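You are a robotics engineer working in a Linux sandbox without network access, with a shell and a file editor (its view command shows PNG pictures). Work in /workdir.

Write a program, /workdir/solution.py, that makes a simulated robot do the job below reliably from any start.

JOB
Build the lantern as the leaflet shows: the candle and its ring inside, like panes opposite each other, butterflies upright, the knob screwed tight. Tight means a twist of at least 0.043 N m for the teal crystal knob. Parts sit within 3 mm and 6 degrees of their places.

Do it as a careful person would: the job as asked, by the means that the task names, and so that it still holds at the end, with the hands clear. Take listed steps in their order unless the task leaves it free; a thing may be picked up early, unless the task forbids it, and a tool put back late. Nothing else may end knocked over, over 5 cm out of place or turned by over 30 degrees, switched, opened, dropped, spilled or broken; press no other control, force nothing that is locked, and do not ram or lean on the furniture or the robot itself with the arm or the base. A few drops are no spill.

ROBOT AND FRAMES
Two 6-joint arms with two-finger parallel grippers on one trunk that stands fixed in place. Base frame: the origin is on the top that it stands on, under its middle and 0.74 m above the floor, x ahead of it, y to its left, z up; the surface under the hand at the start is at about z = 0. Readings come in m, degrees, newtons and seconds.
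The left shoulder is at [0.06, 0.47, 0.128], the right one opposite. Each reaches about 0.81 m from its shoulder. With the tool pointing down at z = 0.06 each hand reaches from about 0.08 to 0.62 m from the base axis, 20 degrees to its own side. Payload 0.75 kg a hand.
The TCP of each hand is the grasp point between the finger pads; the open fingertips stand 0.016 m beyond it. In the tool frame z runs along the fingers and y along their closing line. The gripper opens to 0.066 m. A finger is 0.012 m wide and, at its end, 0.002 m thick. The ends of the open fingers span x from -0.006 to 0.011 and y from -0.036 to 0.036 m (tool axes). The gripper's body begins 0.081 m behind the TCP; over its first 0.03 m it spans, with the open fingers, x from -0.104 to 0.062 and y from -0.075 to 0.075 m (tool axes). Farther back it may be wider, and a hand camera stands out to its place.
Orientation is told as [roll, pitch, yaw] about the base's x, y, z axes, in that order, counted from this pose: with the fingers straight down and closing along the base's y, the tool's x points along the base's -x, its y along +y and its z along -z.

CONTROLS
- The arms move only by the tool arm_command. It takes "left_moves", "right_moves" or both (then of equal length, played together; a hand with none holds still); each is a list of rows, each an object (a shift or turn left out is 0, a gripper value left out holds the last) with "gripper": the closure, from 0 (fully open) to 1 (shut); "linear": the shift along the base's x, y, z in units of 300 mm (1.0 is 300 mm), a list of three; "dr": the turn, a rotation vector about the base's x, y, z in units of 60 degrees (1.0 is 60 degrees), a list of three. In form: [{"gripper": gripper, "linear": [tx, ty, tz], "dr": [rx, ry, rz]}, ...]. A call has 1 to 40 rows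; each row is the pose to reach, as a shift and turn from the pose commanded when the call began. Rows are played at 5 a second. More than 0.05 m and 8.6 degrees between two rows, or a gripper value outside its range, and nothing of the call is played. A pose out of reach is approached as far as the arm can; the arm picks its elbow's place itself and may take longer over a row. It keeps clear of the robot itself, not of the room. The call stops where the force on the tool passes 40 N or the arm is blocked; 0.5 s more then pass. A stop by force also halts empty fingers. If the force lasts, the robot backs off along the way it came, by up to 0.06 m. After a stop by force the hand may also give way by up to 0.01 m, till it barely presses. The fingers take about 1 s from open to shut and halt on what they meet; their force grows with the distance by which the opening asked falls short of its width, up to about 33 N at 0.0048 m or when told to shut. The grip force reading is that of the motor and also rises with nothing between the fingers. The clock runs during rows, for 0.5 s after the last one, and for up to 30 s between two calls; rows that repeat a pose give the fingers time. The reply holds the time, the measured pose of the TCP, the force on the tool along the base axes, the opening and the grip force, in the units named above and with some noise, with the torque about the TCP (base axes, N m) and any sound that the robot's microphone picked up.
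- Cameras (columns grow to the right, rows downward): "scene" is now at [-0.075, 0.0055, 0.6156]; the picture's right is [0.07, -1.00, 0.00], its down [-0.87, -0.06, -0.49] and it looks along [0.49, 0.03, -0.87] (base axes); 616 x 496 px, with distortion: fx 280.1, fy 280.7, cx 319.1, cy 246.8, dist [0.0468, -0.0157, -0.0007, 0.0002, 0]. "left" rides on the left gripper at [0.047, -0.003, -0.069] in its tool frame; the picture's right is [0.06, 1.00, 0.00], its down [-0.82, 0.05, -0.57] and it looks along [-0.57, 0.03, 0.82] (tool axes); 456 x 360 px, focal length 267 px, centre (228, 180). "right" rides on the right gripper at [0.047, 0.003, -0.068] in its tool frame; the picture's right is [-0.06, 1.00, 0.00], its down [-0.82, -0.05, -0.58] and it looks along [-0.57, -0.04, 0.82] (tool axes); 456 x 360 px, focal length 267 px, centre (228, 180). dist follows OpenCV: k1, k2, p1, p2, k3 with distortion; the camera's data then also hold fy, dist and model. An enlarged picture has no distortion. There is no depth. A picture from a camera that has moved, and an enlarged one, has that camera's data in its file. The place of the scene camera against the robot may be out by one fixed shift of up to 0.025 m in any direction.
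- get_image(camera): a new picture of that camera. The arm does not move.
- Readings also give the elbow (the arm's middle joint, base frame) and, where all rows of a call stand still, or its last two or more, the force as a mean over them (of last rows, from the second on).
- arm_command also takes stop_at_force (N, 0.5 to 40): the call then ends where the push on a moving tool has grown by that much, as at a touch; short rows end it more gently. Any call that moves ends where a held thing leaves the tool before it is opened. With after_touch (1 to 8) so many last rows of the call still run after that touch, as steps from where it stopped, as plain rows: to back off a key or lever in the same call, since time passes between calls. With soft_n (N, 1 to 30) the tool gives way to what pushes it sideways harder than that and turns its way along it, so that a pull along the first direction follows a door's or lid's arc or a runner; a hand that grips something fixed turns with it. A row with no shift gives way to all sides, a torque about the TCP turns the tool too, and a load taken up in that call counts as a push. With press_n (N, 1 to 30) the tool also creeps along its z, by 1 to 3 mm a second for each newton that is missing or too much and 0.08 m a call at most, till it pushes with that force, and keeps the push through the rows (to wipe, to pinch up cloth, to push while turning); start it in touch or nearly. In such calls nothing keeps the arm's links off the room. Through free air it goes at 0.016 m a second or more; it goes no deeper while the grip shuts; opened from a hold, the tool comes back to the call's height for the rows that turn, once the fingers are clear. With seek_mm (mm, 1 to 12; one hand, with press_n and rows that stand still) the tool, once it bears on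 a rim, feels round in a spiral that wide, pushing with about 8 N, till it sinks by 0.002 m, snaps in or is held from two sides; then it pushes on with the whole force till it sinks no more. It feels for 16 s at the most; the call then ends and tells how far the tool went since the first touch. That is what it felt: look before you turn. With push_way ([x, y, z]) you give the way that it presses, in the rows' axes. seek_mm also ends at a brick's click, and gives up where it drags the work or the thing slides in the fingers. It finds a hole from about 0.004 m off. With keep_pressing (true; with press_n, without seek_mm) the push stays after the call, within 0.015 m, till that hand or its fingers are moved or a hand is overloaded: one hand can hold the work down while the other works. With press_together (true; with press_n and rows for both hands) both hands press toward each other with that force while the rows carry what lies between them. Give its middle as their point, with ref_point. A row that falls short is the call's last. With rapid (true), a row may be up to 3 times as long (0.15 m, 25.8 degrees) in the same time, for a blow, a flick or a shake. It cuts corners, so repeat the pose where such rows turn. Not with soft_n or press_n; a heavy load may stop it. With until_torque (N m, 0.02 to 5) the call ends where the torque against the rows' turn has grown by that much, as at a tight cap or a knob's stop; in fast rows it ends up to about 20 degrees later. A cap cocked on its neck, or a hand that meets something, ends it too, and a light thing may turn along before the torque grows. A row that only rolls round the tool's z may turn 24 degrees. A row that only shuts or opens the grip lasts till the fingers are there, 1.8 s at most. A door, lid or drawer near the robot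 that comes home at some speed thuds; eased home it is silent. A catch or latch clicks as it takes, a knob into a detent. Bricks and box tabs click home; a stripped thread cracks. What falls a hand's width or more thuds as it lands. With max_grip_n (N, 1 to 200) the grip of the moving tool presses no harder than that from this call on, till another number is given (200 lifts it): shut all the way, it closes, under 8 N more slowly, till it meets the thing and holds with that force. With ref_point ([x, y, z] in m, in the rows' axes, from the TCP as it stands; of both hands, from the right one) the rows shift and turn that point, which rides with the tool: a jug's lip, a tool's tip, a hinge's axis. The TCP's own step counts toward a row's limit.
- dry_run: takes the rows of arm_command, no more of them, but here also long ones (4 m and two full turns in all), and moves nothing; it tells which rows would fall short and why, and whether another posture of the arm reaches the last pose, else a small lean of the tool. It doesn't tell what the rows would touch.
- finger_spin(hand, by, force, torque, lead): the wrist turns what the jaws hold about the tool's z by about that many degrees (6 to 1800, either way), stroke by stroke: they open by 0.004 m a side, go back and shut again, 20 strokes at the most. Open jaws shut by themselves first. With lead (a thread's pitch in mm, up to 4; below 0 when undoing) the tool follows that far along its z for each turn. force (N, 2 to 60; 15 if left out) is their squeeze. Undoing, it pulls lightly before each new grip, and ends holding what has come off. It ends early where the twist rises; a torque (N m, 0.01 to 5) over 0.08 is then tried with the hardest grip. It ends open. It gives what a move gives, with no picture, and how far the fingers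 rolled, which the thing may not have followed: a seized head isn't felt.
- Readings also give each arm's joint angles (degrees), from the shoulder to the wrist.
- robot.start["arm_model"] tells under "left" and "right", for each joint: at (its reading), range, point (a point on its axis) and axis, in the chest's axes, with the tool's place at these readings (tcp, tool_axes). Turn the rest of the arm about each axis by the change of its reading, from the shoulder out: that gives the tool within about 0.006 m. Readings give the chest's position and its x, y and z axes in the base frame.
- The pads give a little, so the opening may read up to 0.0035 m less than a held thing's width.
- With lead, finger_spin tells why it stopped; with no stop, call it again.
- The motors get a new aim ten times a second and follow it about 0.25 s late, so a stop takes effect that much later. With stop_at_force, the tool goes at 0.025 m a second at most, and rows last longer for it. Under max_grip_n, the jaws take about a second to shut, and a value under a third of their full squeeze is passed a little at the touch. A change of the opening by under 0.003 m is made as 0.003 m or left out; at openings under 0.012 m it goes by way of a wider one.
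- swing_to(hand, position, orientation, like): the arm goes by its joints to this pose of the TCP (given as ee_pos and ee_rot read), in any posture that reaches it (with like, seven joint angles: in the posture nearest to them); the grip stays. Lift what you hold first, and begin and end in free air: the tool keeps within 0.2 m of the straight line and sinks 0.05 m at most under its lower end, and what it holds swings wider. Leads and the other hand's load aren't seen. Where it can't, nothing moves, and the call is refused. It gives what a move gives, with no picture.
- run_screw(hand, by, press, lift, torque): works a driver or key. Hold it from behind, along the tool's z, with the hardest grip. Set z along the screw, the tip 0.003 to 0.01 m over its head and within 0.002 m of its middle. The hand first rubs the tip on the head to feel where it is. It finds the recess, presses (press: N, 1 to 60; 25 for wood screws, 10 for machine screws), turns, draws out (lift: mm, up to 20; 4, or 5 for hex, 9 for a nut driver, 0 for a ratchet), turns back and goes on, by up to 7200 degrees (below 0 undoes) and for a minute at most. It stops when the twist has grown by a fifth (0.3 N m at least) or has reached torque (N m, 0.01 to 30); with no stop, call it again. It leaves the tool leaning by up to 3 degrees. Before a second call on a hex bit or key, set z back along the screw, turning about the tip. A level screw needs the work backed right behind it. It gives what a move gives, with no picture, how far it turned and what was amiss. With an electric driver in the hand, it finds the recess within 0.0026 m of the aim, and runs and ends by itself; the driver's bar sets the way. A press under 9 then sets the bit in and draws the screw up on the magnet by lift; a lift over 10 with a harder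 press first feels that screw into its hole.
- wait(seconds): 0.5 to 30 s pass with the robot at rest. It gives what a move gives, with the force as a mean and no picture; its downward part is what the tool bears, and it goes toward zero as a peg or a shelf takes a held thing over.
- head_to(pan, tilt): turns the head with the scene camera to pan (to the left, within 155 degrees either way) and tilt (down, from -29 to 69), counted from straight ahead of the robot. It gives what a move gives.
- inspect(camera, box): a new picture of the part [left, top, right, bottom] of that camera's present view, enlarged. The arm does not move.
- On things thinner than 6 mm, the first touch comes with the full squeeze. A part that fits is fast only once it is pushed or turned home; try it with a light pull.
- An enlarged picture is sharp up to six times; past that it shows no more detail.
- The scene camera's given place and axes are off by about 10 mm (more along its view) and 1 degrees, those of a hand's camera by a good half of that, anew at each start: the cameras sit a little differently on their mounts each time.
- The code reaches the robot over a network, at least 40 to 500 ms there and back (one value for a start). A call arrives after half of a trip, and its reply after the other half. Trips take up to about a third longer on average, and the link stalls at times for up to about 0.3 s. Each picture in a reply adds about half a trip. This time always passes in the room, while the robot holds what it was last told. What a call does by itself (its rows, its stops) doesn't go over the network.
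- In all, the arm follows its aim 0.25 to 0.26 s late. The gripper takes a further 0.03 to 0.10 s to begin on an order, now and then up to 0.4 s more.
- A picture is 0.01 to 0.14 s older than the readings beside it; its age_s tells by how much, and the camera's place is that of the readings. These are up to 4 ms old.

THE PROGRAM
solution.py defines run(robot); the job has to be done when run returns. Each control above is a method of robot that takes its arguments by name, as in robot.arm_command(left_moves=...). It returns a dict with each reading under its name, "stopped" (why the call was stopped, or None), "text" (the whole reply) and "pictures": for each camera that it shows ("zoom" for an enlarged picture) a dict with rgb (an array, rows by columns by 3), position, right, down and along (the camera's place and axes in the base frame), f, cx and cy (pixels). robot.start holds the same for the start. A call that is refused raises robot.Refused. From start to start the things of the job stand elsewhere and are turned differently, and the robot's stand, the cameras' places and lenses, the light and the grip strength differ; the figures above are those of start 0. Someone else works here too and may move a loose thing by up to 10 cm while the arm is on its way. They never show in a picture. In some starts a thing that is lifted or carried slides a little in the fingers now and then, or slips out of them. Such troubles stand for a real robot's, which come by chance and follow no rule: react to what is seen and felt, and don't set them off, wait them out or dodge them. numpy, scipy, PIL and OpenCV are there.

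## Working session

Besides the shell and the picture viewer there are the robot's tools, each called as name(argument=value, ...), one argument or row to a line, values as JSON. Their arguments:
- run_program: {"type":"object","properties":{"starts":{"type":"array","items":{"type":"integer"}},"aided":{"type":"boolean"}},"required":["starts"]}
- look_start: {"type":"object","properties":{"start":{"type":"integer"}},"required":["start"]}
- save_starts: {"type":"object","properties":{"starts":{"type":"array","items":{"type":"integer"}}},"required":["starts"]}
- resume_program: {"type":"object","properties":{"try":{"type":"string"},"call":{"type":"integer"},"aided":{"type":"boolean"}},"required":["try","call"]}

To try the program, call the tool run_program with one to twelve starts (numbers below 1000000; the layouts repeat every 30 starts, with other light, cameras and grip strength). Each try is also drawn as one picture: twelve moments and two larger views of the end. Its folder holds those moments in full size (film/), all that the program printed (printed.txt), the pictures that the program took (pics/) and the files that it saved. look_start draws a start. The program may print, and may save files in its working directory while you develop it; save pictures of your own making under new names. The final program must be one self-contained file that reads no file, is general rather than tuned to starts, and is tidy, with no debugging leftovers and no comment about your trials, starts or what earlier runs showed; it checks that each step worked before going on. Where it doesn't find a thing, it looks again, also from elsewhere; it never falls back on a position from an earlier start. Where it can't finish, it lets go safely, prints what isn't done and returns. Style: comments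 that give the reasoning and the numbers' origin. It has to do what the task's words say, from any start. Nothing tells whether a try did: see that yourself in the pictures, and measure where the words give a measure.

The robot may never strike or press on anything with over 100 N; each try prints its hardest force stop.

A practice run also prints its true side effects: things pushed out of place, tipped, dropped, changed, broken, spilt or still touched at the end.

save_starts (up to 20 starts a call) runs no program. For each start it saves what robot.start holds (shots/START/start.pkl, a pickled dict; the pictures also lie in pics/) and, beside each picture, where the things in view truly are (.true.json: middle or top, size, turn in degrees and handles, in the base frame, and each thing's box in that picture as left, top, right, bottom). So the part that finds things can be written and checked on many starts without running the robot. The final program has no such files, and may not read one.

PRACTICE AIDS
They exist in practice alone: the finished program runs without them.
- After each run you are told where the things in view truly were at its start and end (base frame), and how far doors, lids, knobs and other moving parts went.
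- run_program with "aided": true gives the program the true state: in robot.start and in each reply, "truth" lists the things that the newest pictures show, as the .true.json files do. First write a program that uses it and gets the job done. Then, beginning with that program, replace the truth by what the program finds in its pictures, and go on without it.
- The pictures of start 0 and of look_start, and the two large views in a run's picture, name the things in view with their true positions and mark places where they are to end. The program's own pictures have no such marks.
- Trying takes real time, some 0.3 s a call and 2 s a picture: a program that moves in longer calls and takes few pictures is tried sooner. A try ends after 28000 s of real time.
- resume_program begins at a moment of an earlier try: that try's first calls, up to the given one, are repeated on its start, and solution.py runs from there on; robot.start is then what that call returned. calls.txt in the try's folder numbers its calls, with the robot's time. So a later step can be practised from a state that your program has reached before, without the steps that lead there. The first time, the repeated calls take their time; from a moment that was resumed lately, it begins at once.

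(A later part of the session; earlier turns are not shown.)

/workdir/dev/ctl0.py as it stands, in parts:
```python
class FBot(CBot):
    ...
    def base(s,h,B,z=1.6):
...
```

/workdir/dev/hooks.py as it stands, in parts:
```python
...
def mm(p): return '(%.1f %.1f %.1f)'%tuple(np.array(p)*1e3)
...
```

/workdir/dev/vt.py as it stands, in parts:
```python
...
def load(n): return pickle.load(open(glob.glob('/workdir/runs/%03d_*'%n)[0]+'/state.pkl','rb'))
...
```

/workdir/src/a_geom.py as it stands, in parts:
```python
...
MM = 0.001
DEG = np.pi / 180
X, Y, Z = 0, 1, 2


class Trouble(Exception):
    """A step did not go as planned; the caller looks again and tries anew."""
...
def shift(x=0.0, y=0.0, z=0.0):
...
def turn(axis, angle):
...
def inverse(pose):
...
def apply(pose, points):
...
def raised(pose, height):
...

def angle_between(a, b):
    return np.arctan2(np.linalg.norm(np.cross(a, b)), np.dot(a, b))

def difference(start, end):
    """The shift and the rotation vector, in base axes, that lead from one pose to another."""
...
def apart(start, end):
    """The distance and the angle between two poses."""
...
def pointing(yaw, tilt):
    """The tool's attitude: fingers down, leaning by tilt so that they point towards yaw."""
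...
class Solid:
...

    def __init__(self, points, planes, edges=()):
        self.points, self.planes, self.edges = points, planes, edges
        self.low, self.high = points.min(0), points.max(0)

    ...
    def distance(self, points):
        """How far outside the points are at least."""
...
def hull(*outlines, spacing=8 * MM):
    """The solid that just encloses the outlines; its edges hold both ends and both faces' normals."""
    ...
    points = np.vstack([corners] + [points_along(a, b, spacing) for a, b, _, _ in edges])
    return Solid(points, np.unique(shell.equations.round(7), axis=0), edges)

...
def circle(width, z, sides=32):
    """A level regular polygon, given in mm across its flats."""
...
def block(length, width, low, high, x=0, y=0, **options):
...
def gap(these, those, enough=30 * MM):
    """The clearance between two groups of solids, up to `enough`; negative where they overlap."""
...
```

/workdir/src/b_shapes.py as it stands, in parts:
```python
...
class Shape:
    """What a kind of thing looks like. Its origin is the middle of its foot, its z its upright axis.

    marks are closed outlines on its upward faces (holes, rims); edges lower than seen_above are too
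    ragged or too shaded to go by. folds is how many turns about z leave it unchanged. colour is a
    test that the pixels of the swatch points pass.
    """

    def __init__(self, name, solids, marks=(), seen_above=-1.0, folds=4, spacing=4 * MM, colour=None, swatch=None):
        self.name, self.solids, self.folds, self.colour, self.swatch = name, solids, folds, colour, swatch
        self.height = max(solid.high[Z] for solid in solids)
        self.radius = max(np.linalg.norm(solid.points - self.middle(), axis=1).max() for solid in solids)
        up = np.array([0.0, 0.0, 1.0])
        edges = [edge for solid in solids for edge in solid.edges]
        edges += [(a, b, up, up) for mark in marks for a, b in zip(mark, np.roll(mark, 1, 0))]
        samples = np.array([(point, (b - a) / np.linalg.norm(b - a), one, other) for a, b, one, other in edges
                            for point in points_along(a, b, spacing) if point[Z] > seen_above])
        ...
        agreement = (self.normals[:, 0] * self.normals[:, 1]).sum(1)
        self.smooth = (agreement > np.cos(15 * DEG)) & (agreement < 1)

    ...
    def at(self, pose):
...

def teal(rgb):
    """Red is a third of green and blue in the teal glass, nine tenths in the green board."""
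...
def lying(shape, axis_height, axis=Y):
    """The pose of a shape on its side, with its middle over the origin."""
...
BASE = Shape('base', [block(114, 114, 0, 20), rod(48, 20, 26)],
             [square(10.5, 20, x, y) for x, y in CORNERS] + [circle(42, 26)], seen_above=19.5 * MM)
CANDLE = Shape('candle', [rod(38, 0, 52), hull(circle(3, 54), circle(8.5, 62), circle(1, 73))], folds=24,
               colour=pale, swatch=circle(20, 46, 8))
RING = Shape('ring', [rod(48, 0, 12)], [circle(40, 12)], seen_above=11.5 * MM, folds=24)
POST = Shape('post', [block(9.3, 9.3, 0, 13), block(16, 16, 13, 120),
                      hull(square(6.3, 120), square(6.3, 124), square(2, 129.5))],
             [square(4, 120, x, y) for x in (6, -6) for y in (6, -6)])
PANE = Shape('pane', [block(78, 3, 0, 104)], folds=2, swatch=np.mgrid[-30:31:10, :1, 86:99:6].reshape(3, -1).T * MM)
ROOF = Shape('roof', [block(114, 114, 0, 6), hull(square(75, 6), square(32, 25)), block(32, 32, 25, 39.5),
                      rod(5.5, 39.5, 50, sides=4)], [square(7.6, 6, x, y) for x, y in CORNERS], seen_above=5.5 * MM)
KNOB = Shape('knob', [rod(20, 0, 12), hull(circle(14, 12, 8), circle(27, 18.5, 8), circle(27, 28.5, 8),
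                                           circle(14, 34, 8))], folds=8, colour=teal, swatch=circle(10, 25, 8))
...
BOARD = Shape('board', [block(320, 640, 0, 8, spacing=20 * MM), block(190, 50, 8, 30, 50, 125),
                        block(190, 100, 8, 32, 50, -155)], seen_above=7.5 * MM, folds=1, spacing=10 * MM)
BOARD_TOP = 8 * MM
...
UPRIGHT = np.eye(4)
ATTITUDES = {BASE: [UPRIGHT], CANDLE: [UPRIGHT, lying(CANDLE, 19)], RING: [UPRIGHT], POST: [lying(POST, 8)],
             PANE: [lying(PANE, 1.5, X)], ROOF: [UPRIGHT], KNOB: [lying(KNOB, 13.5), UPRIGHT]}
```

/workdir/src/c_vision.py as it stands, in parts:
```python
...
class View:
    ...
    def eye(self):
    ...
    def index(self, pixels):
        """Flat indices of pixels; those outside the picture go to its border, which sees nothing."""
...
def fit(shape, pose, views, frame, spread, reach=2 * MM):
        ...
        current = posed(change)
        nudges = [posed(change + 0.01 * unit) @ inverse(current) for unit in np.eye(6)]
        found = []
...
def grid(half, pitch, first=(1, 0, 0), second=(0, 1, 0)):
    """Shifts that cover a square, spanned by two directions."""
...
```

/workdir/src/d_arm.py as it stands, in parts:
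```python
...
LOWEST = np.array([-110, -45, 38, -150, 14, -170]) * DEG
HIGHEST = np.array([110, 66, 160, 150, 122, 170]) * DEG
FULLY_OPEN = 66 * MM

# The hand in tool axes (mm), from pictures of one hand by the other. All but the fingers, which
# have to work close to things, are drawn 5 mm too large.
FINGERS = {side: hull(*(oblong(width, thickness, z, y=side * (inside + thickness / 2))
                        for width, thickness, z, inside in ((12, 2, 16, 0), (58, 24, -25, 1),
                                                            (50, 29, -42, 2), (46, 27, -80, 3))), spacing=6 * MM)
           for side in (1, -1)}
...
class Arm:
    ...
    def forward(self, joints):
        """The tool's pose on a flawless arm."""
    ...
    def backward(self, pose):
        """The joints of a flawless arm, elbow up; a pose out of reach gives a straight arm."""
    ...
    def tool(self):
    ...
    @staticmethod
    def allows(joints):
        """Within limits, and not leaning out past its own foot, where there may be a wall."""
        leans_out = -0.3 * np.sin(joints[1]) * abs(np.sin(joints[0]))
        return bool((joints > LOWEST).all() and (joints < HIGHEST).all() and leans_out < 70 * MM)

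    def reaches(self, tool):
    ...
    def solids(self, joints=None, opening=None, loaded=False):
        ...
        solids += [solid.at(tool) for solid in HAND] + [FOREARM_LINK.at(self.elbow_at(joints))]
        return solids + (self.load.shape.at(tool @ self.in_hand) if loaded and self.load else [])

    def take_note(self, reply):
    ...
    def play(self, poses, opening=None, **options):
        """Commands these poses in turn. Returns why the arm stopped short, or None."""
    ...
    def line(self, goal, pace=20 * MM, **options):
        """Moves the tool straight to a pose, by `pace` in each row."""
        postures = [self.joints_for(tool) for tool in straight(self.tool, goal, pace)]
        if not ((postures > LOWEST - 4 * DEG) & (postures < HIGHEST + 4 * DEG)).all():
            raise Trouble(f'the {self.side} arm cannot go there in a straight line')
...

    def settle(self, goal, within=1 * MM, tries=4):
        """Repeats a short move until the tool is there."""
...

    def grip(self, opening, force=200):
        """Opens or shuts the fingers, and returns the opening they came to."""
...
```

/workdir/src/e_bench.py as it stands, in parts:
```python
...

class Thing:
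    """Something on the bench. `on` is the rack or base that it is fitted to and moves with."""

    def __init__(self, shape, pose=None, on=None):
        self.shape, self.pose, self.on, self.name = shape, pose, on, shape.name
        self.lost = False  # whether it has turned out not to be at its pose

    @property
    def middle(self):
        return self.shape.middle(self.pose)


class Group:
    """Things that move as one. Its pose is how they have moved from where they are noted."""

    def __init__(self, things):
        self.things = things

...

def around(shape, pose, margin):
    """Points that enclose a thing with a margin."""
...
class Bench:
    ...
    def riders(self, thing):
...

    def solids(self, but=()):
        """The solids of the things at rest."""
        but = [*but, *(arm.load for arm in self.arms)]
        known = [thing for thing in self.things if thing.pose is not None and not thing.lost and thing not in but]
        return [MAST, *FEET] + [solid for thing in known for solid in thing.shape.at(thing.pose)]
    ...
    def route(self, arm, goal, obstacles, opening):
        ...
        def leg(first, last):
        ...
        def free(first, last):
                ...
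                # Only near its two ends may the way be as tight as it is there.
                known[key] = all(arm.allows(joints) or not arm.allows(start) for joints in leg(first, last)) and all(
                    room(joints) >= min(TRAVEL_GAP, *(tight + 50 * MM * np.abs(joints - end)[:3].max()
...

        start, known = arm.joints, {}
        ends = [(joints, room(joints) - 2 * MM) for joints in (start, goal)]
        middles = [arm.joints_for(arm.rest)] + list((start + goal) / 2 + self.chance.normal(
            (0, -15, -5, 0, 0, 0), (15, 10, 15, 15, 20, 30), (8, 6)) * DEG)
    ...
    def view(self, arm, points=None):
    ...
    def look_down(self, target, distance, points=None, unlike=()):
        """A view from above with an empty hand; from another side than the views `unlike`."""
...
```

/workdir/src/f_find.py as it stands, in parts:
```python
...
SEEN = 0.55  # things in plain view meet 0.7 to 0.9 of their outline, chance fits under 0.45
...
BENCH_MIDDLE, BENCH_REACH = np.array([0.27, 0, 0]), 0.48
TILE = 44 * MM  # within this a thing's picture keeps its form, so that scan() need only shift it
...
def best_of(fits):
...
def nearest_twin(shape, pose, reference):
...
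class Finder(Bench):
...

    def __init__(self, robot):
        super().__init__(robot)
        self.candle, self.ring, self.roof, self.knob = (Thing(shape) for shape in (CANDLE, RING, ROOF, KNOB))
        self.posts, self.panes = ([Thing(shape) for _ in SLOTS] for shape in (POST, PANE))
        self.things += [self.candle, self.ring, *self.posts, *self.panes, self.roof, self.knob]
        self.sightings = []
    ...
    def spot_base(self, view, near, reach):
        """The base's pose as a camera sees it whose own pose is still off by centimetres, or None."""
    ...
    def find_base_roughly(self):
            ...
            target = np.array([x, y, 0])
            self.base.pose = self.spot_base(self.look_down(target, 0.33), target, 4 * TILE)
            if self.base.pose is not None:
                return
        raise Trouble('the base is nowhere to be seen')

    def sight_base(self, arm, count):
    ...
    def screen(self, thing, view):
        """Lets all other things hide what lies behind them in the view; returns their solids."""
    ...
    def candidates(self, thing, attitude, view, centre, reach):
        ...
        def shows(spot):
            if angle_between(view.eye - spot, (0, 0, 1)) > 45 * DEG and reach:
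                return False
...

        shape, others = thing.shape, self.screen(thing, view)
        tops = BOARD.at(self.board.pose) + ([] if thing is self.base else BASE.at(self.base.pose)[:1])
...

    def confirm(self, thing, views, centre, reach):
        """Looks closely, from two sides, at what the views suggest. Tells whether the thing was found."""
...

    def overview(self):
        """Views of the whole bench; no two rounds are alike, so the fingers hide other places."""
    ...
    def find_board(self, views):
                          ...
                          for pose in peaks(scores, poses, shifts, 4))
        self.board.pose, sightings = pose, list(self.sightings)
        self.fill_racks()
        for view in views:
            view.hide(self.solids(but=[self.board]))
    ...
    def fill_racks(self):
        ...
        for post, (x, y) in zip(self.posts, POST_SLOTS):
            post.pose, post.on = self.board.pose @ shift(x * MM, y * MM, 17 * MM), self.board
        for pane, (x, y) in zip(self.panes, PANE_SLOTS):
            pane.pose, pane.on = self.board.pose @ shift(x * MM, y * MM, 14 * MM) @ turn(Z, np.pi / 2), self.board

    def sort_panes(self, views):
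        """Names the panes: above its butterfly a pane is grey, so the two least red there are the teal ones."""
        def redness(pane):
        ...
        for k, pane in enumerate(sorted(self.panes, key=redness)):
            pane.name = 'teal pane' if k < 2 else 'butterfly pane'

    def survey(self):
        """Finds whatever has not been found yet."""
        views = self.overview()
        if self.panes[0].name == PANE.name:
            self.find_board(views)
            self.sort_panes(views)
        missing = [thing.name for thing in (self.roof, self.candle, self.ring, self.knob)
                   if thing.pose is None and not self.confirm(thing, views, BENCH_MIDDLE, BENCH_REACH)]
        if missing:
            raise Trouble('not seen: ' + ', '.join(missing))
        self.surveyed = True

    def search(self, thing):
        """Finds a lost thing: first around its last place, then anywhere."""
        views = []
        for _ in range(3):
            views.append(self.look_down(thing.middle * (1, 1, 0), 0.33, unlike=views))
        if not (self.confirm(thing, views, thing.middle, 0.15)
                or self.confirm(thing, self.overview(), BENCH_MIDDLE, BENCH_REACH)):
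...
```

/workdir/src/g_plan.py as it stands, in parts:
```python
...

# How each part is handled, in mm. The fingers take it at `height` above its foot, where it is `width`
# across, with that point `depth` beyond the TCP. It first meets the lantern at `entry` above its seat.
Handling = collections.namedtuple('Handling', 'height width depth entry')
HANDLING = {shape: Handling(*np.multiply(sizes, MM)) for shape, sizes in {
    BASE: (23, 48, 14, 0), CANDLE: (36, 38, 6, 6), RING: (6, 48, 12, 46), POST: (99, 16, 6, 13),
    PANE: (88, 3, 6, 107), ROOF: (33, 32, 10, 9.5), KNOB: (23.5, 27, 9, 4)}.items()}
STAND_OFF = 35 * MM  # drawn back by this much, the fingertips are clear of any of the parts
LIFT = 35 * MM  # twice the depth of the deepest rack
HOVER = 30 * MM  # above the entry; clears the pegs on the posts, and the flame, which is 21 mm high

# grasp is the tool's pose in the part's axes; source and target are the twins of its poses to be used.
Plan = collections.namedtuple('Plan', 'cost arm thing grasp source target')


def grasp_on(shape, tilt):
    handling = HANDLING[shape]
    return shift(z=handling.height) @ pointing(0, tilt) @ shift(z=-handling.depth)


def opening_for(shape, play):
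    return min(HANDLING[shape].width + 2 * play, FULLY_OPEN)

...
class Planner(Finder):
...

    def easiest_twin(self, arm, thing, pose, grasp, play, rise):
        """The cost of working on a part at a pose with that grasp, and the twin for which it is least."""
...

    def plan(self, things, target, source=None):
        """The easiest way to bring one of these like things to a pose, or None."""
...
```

View /tmp/a.png

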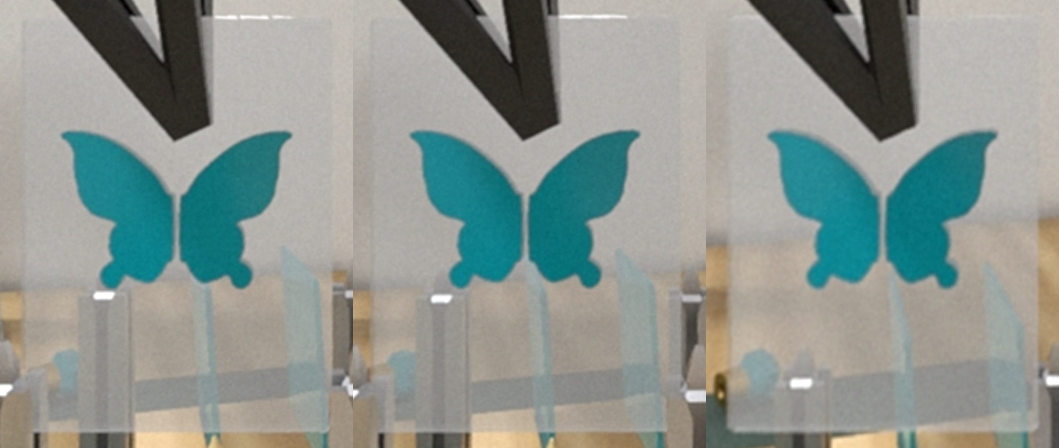

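```bash
cd /workdir && cat > dev/ed.py <<'E'
def sub(f,*pairs):
    f='/workdir/'+f; s=open(f).read()
    for a,b in zip(pairs[::2],pairs[1::2]):
        assert s.count(a)==1,(f,s.count(a),a)
        s=s.replace(a,b)
    open(f,'w').write(s)
def cut(f,a,b,new):
    f='/workdir/'+f; s=open(f).read(); assert s.count(a)==1,(s.count(a),a); i=s.index(a); j=s.index(b,i+1) if b else len(s)
    open(f,'w').write(s[:i]+new+s[j:])
E
python - <<'E'
exec(open('/workdir/dev/ed.py').read())
sub('src/b_shapes.py',
"""    marks are closed outlines on its upward faces (holes, rims); edges lower than seen_above are too
    ragged or too shaded to go by. folds is how many turns about z leave it unchanged. colour is a
    test that the pixels of the swatch points pass.
""","""    marks are outlines on its faces (holes, rims, prints), anticlockwise from outside. Edges lower than
    seen_above are too ragged or too shaded to go by. folds is how many turns about z leave it
    unchanged. colour is a test that the pixels of the swatch points pass.
""",
"""        up = np.array([0.0, 0.0, 1.0])
        edges = [edge for solid in solids for edge in solid.edges]
        edges += [(a, b, up, up) for mark in marks for a, b in zip(mark, np.roll(mark, 1, 0))]
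""","""        edges = [edge for solid in solids for edge in solid.edges if np.linalg.norm(edge[1] - edge[0]) > 1.2 * MM]
        for mark in marks:
            facing = unit(np.cross(mark, np.roll(mark, -1, 0)).sum(0))
            edges += [(a, b, facing, facing) for a, b in zip(mark, np.roll(mark, -1, 0))]
""",
"(point, (b - a) / np.linalg.norm(b - a), one, other)","(point, unit(b - a), one, other)",
"(agreement < 1)","(agreement < 0.9999)",
"""        self.name, self.solids, self.folds, self.colour, self.swatch = name, solids, folds, colour, swatch
""","""        self.name, self.solids, self.marks, self.folds = name, solids, marks, folds
        self.colour, self.swatch = colour, swatch
""",
"""def teal(rgb):""","""def assembly(parts, seen_above):
    \"\"\"One shape for several that move as one, given with their poses in its axes.\"\"\"
    solids = [hull(apply(pose, solid.corners)) for shape, pose in parts for solid in shape.solids]
    return Shape('lantern', solids, [apply(pose, mark) for shape, pose in parts for mark in shape.marks], seen_above)


def teal(rgb):""",
"""hull(circle(3, 54), circle(8.5, 62), circle(1, 73))], folds=24,
               colour""","""hull(circle(3.5, 56), circle(9, 62), circle(1, 73))], folds=24,
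               spacing=2 * MM, colour""",
"""PANE = Shape('pane', [block(78, 3, 0, 104)], folds=2, swatch=np.mgrid[-30:31:10, :1, 86:99:6].reshape(3, -1).T * MM)
""","""PANE = Shape('teal pane', [block(78, 3, 0, 104)], folds=2,
             swatch=np.mgrid[-30:31:10, :1, 86:99:6].reshape(3, -1).T * MM)
WING = MM * np.array([(x, -1.6, z) for x, z in (
    (28.3, 74.7), (22, 74.8), (14, 71.6), (8.3, 67.2), (1.2, 58.8), (1, 43.8), (6, 37.7), (13, 39.2), (15.5, 36.1),
    (18.6, 37.6), (18.7, 40.2), (15.9, 43.1), (16.7, 48), (15.2, 52.3), (21.2, 55), (23.5, 57.8), (25.2, 64),
    (25.5, 70.2))])
BUTTERFLY = Shape('butterfly pane', PANE.solids, [wing * (face, face, 1) for face in (1, -1)
                                                  for wing in (WING, WING[::-1] * (-1, 1, 1))], folds=2)
""",
"""             PANE: [lying(PANE, 1.5, X)], ROOF: [UPRIGHT], KNOB: [lying(KNOB, 13.5), UPRIGHT]}""",
"""             PANE: [lying(PANE, 1.5, X)], BUTTERFLY: [lying(PANE, 1.5, X)], ROOF: [UPRIGHT],
             KNOB: [lying(KNOB, 13.5), UPRIGHT]}""")
sub('src/a_geom.py',
"def angle_between(a, b):","def unit(vector):\n    return vector / np.linalg.norm(vector)\n\n\ndef angle_between(a, b):",
"""    def __init__(self, points, planes, edges=()):
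        self.points, self.planes, self.edges = points, planes, edges
""","""    def __init__(self, points, planes, corners=(), edges=()):
        self.points, self.planes, self.corners, self.edges = points, planes, corners, edges
""","axis=0), edges)","axis=0), corners, edges)",
"X, Y, Z = 0, 1, 2\n","X, Y, Z = 0, 1, 2\nUP = np.array([0.0, 0.0, 1.0])\n")
sub('src/c_vision.py',"0.01 * unit) @ inverse(current) for unit in np.eye(6)]","nudge) @ inverse(current) for nudge in 0.01 * np.eye(6)]")
sub('src/d_arm.py',
"FULLY_OPEN = 66 * MM\n","""FULLY_OPEN = 66 * MM
# The joints' stiffness in N m a radian, as usual for this make of arm; it gives the 0.56 N/mm measured at the tool.
STIFFNESS = np.array([43, 265, 227, 10, 37, 10])
""",
"""    def allows(joints):""","""    def allows(joints, grace=0.0):""",
"""        return bool((joints > LOWEST).all() and (joints < HIGHEST).all() and leans_out < 70 * MM)
""","""        return bool(((joints > LOWEST - grace) & (joints < HIGHEST + grace)).all()
                    and leans_out < 70 * MM + 0.15 * grace)
""",
"""        return solids + (self.load.shape.at(tool @ self.in_hand) if loaded and self.load else [])
""","""        # A load may have slid down in the fingers by 2 cm unnoticed.
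        return solids + [solid for slid in (0, -20 * MM) if loaded and self.load
                         for solid in self.load.shape.at(raised(tool @ self.in_hand, slid))]
""")
cut('src/d_arm.py',"    def settle(self","    def grip(self",'''    def line_up(self, goal, back, within, tip=np.eye(4)):
        """Comes up to 4 mm short of a goal from the side `back`, until a tip (in tool axes) is in line.

        Only a run-up from the same side leaves the joints' friction as it will be for the rest of
        the way. Tells whether nothing held the tool back.
        """
        for attempt in range(8):
            for short in (10 * MM, 4 * MM):
                self.line(shift(*(short * back)) @ goal, 10 * MM)
            miss = difference(goal @ tip, self.tool @ tip)[:3]
            if miss @ back > 9 * MM and attempt:
                return False
            if miss @ back < 7 * MM and np.linalg.norm(np.cross(miss, back)) < within + 0.1 * MM * attempt:
                break
        return True

    def press(self, force):
        """Pushes straight down for a moment. Merely aiming lower would also push sideways, by two fifths."""
        aim, joints = self.commanded, self.backward(self.commanded)
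        levers = np.array([self.forward(joints + nudge)[Z, 3] - aim[Z, 3] for nudge in 1e-4 * np.eye(6)]) / 1e-4
        stopped = self.play([self.forward(joints - force * levers / STIFFNESS)] * 4 + [aim] * 2)
        if stopped:
            raise Trouble(f'the {self.side} arm {stopped}')

''')
sub('src/d_arm.py',"""        if not ((postures > LOWEST - 4 * DEG) & (postures < HIGHEST + 4 * DEG)).all():""","""        if not all(self.allows(joints, 8 * DEG) for joints in postures):""")
cut('src/e_bench.py',"class Thing:","def around(",'''class Thing:
    """Something on the bench. `on` is the board or base that it is fitted to and moves with."""

    def __init__(self, shape):
        self.shape, self.pose, self.on = shape, None, None
        self.lost = True  # not found yet, or no longer at its pose

    @property
    def name(self):
        return self.shape.name

    @property
    def middle(self):
        return self.shape.middle(self.pose)


''')
sub('src/e_bench.py',
"if thing.pose is not None and not thing.lost and thing not in but]","if not thing.lost and thing not in but]",
"""                known[key] = all(arm.allows(joints) or not arm.allows(start) for joints in leg(first, last)) and all(""",
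"""                known[key] = all(arm.allows(joints, grace) for joints in leg(first, last)) and all(""",
"""        start, known = arm.joints, {}
""","""        start, known = arm.joints, {}
        grace = 4 * DEG if arm.allows(start) else 12 * DEG
""",
"""    def solids(self, but=()):""","""    def look_of(self, thing):
        \"\"\"The shape of a thing together with what is fitted to it.\"\"\"
        parts = [(part.shape, inverse(thing.pose) @ part.pose) for part in self.riders(thing)]
        return assembly([(thing.shape, np.eye(4)), *parts], 19.5 * MM) if parts else thing.shape

    def solids(self, but=()):""")
sub('src/f_find.py',
"""            self.base.pose = self.spot_base(self.look_down(target, 0.33), target, 4 * TILE)
            if self.base.pose is not None:
                return
""","""            pose = self.spot_base(self.look_down(target, 0.33), target, 4 * TILE)
            if pose is not None:
                self.place(self.base, pose)
                return
""",
"""        self.board.pose, sightings = pose, list(self.sightings)
        self.fill_racks()
""","""        self.place(self.board, pose)
        self.fill_racks()
        sightings = list(self.sightings)
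""",
"""            post.pose, post.on = self.board.pose @ shift(x * MM, y * MM, 17 * MM), self.board
""","""            self.place(post, self.board.pose @ shift(x * MM, y * MM, 17 * MM))
""",
"""            pane.pose, pane.on = self.board.pose @ shift(x * MM, y * MM, 14 * MM) @ turn(Z, np.pi / 2), self.board
""","""            self.place(pane, self.board.pose @ shift(x * MM, y * MM, 14 * MM) @ turn(Z, np.pi / 2))
        for part in self.posts + self.panes:
            part.on = self.board
""",
'''"""Names the panes: above its butterfly a pane is grey, so the two least red there are the teal ones."""''',
'''"""Above its butterfly a pane is grey, so the two panes that are least red there are the teal ones."""''',
"""pane.name = 'teal pane' if k < 2 else 'butterfly pane'""","pane.shape = PANE if k < 2 else BUTTERFLY",
"shape, others = thing.shape, self.screen(thing, view)","shape, others = self.look_of(thing), self.screen(thing, view)",
"angle_between(view.eye - spot, (0, 0, 1))","angle_between(view.eye - spot, UP)")
cut('src/f_find.py',"    def confirm(self","    def overview(",'''    def look_closely(self, thing, attitude, guess):
        """The pose near a guess that two close views from different sides agree on, or None."""
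        shape, views, poses = self.look_of(thing), [], []
        for _ in range(2):
            views.append(self.look_down(shape.middle(guess), 0.27, around(shape, guess, 30 * MM), views))
            found = self.candidates(thing, attitude, views[-1], shape.middle(guess), 0)
            if not found:
                return None
            poses += [pose for pose, _ in found]
        fits = [[self.refine(shape, pose, view) for view in views] for pose in poses]
        pose, share = best_of((first[0], (first[1] + second[1]) / 2) for first, second in fits
                              if apart(first[0], second[0])[0] < 8 * MM)
        return pose if share > SEEN else None

    def confirm(self, thing, views, centre, reach):
        """Follows up what the views suggest within reach of a point. Tells whether the thing was found."""
        shape = thing.shape
        for attitude in ATTITUDES[shape]:
            guesses = [guess for view in views for guess in self.candidates(thing, attitude, view, centre, reach)]
            for _ in range(2):
                if guesses:
                    guess = best_of(guesses)[0]
                    pose = self.look_closely(thing, attitude, guess)
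                    if pose is not None:
                        self.place(thing, pose if thing.pose is None else nearest_twin(shape, pose, thing.pose))
                        return True
                    guesses = [pair for pair in guesses
                               if np.linalg.norm(shape.middle(pair[0]) - shape.middle(guess)) > 25 * MM]
        return False

''')
cut('src/f_find.py',"    def survey(self",None,'''    def survey(self):
        """Finds the board and the parts. A part that it misses is searched for when its turn comes."""
        views = self.overview()
        self.find_board(views)
        self.sort_panes(views)
        for thing in (self.roof, self.candle, self.ring, self.knob):
            self.confirm(thing, views, BENCH_MIDDLE, BENCH_REACH)
        self.surveyed = True

    def search(self, thing):
        """Finds a lost thing: first around its last place, if it had one, then anywhere."""
        views = []
        while thing.pose is not None and len(views) < 3:
            views.append(self.look_down(thing.middle * (1, 1, 0), 0.33, unlike=views))
        if not (views and self.confirm(thing, views, thing.middle, 0.15)
                or self.confirm(thing, self.overview(), BENCH_MIDDLE, BENCH_REACH)):
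            raise Trouble(f'the {thing.name} is nowhere to be seen')
''')
cut('src/g_plan.py',"# How each part is handled","STAND_OFF =",'''# How each part is handled, in mm. The fingers take it at `height` above its foot, where it is `width`
# across, with that point `depth` beyond the TCP, but with no fingertip below `floor`. It first meets
# the lantern at `entry` above its seat.
Handling = collections.namedtuple('Handling', 'height width depth floor entry')
HANDLING = {shape: Handling(*np.multiply(sizes, MM)) for shape, sizes in {
    BASE: (23, 48, 13, 20, 0), CANDLE: (34, 38, 6, 10, 6), RING: (6, 48, 12, 1.5, 46), POST: (92, 16, 6, 20, 13),
    PANE: (84, 3, 6, 20, 107), BUTTERFLY: (84, 3, 6, 20, 107), ROOF: (33, 32, 10, 26, 9.5),
    KNOB: (23.5, 27, 9, 5, 4)}.items()}
''')
cut('src/g_plan.py',"def grasp_on(","def opening_for",'''def grasp_on(shape, tilt):
    handling = HANDLING[shape]
    grasp = shift(z=handling.height) @ pointing(0, tilt) @ shift(z=-handling.depth)
    return raised(grasp, max(handling.floor - FINGERS[1].at(grasp).low[Z], 0))


''')
cut('src/g_plan.py',"    def plan(self",None,'''    def plans(self, thing, source, target):
        """All ways to bring a part from one pose to another, the easiest first."""
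        plans = []
        for arm, tilt in itertools.product(self.arms, TILTS):
            grasp = grasp_on(thing.shape, tilt * DEG)
            put, there = self.easiest_twin(arm, thing, target, grasp, 7 * MM, HANDLING[thing.shape].entry + HOVER)
            if there is not None:
                pick, here = self.easiest_twin(arm, thing, source, grasp, 11 * MM, LIFT)
                if here is not None:
                    # A way that has failed gives place to the next best.
                    cost = pick + put + 0.5 * self.tried[arm, thing, tilt]
                    plans.append(Plan(cost, arm, thing, tilt, grasp, here, there))
        return sorted(plans, key=lambda plan: plan.cost)

    def free_places(self, thing, near, attitude, room):
        """Poses on the bare board with room around them, the nearest to a point first."""
        top, *racks = BOARD.at(self.board.pose)
        others = racks + self.solids(but=[self.board, thing])
        for offset in sorted(grid(0.2, 10 * MM), key=np.linalg.norm):
            pose = shift(near[X] + offset[X], near[Y] + offset[Y], BOARD_TOP) @ attitude
            solids = thing.shape.at(pose)
            footprint = np.vstack([solid.points for solid in solids]) * (1, 1, 0) + UP * BOARD_TOP / 2
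            if (all(top.distance(footprint + side).max() < 0 for side in grid(room, room))
                    and gap(solids, others, room) >= room):
                yield pose

    def relay(self, thing, target):
        """For a part that lies the wrong way round: the plan that lays it where it can be taken, or None."""
        options = []
        for arm, attitude in itertools.product(self.arms, ATTITUDES[thing.shape]):
            near = (arm.rest[:3, 3] + BENCH_MIDDLE) / 2
            for yaw in range(0, 360, 360 if attitude is UPRIGHT else 45):
                for place in itertools.islice(self.free_places(thing, near, turn(Z, yaw * DEG) @ attitude, 40 * MM), 1):
                    for onward in self.plans(thing, place, target)[:1]:
                        options += [(plan, -plan.cost - onward.cost) for plan in self.plans(thing, thing.pose, place)]
        return best_of(options)[0]
''')
sub('src/g_plan.py',"'cost arm thing grasp source target'","'cost arm thing tilt grasp source target'",
"\n# grasp is the tool's pose","""# Angles in degrees between the fingers and a part's axis; the large ones are for parts that lie.
TILTS = [0] + [side * tilt for side in (1, -1) for tilt in (12, 24, 35, 45, 55, 66, 78, 90, 105)]

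# grasp is the tool's pose""",
"""    def easiest_twin(""","""    def __init__(self, robot):
        super().__init__(robot)
        self.tried = collections.Counter()

    def easiest_twin(""")
E
```

```text
(no output)
```

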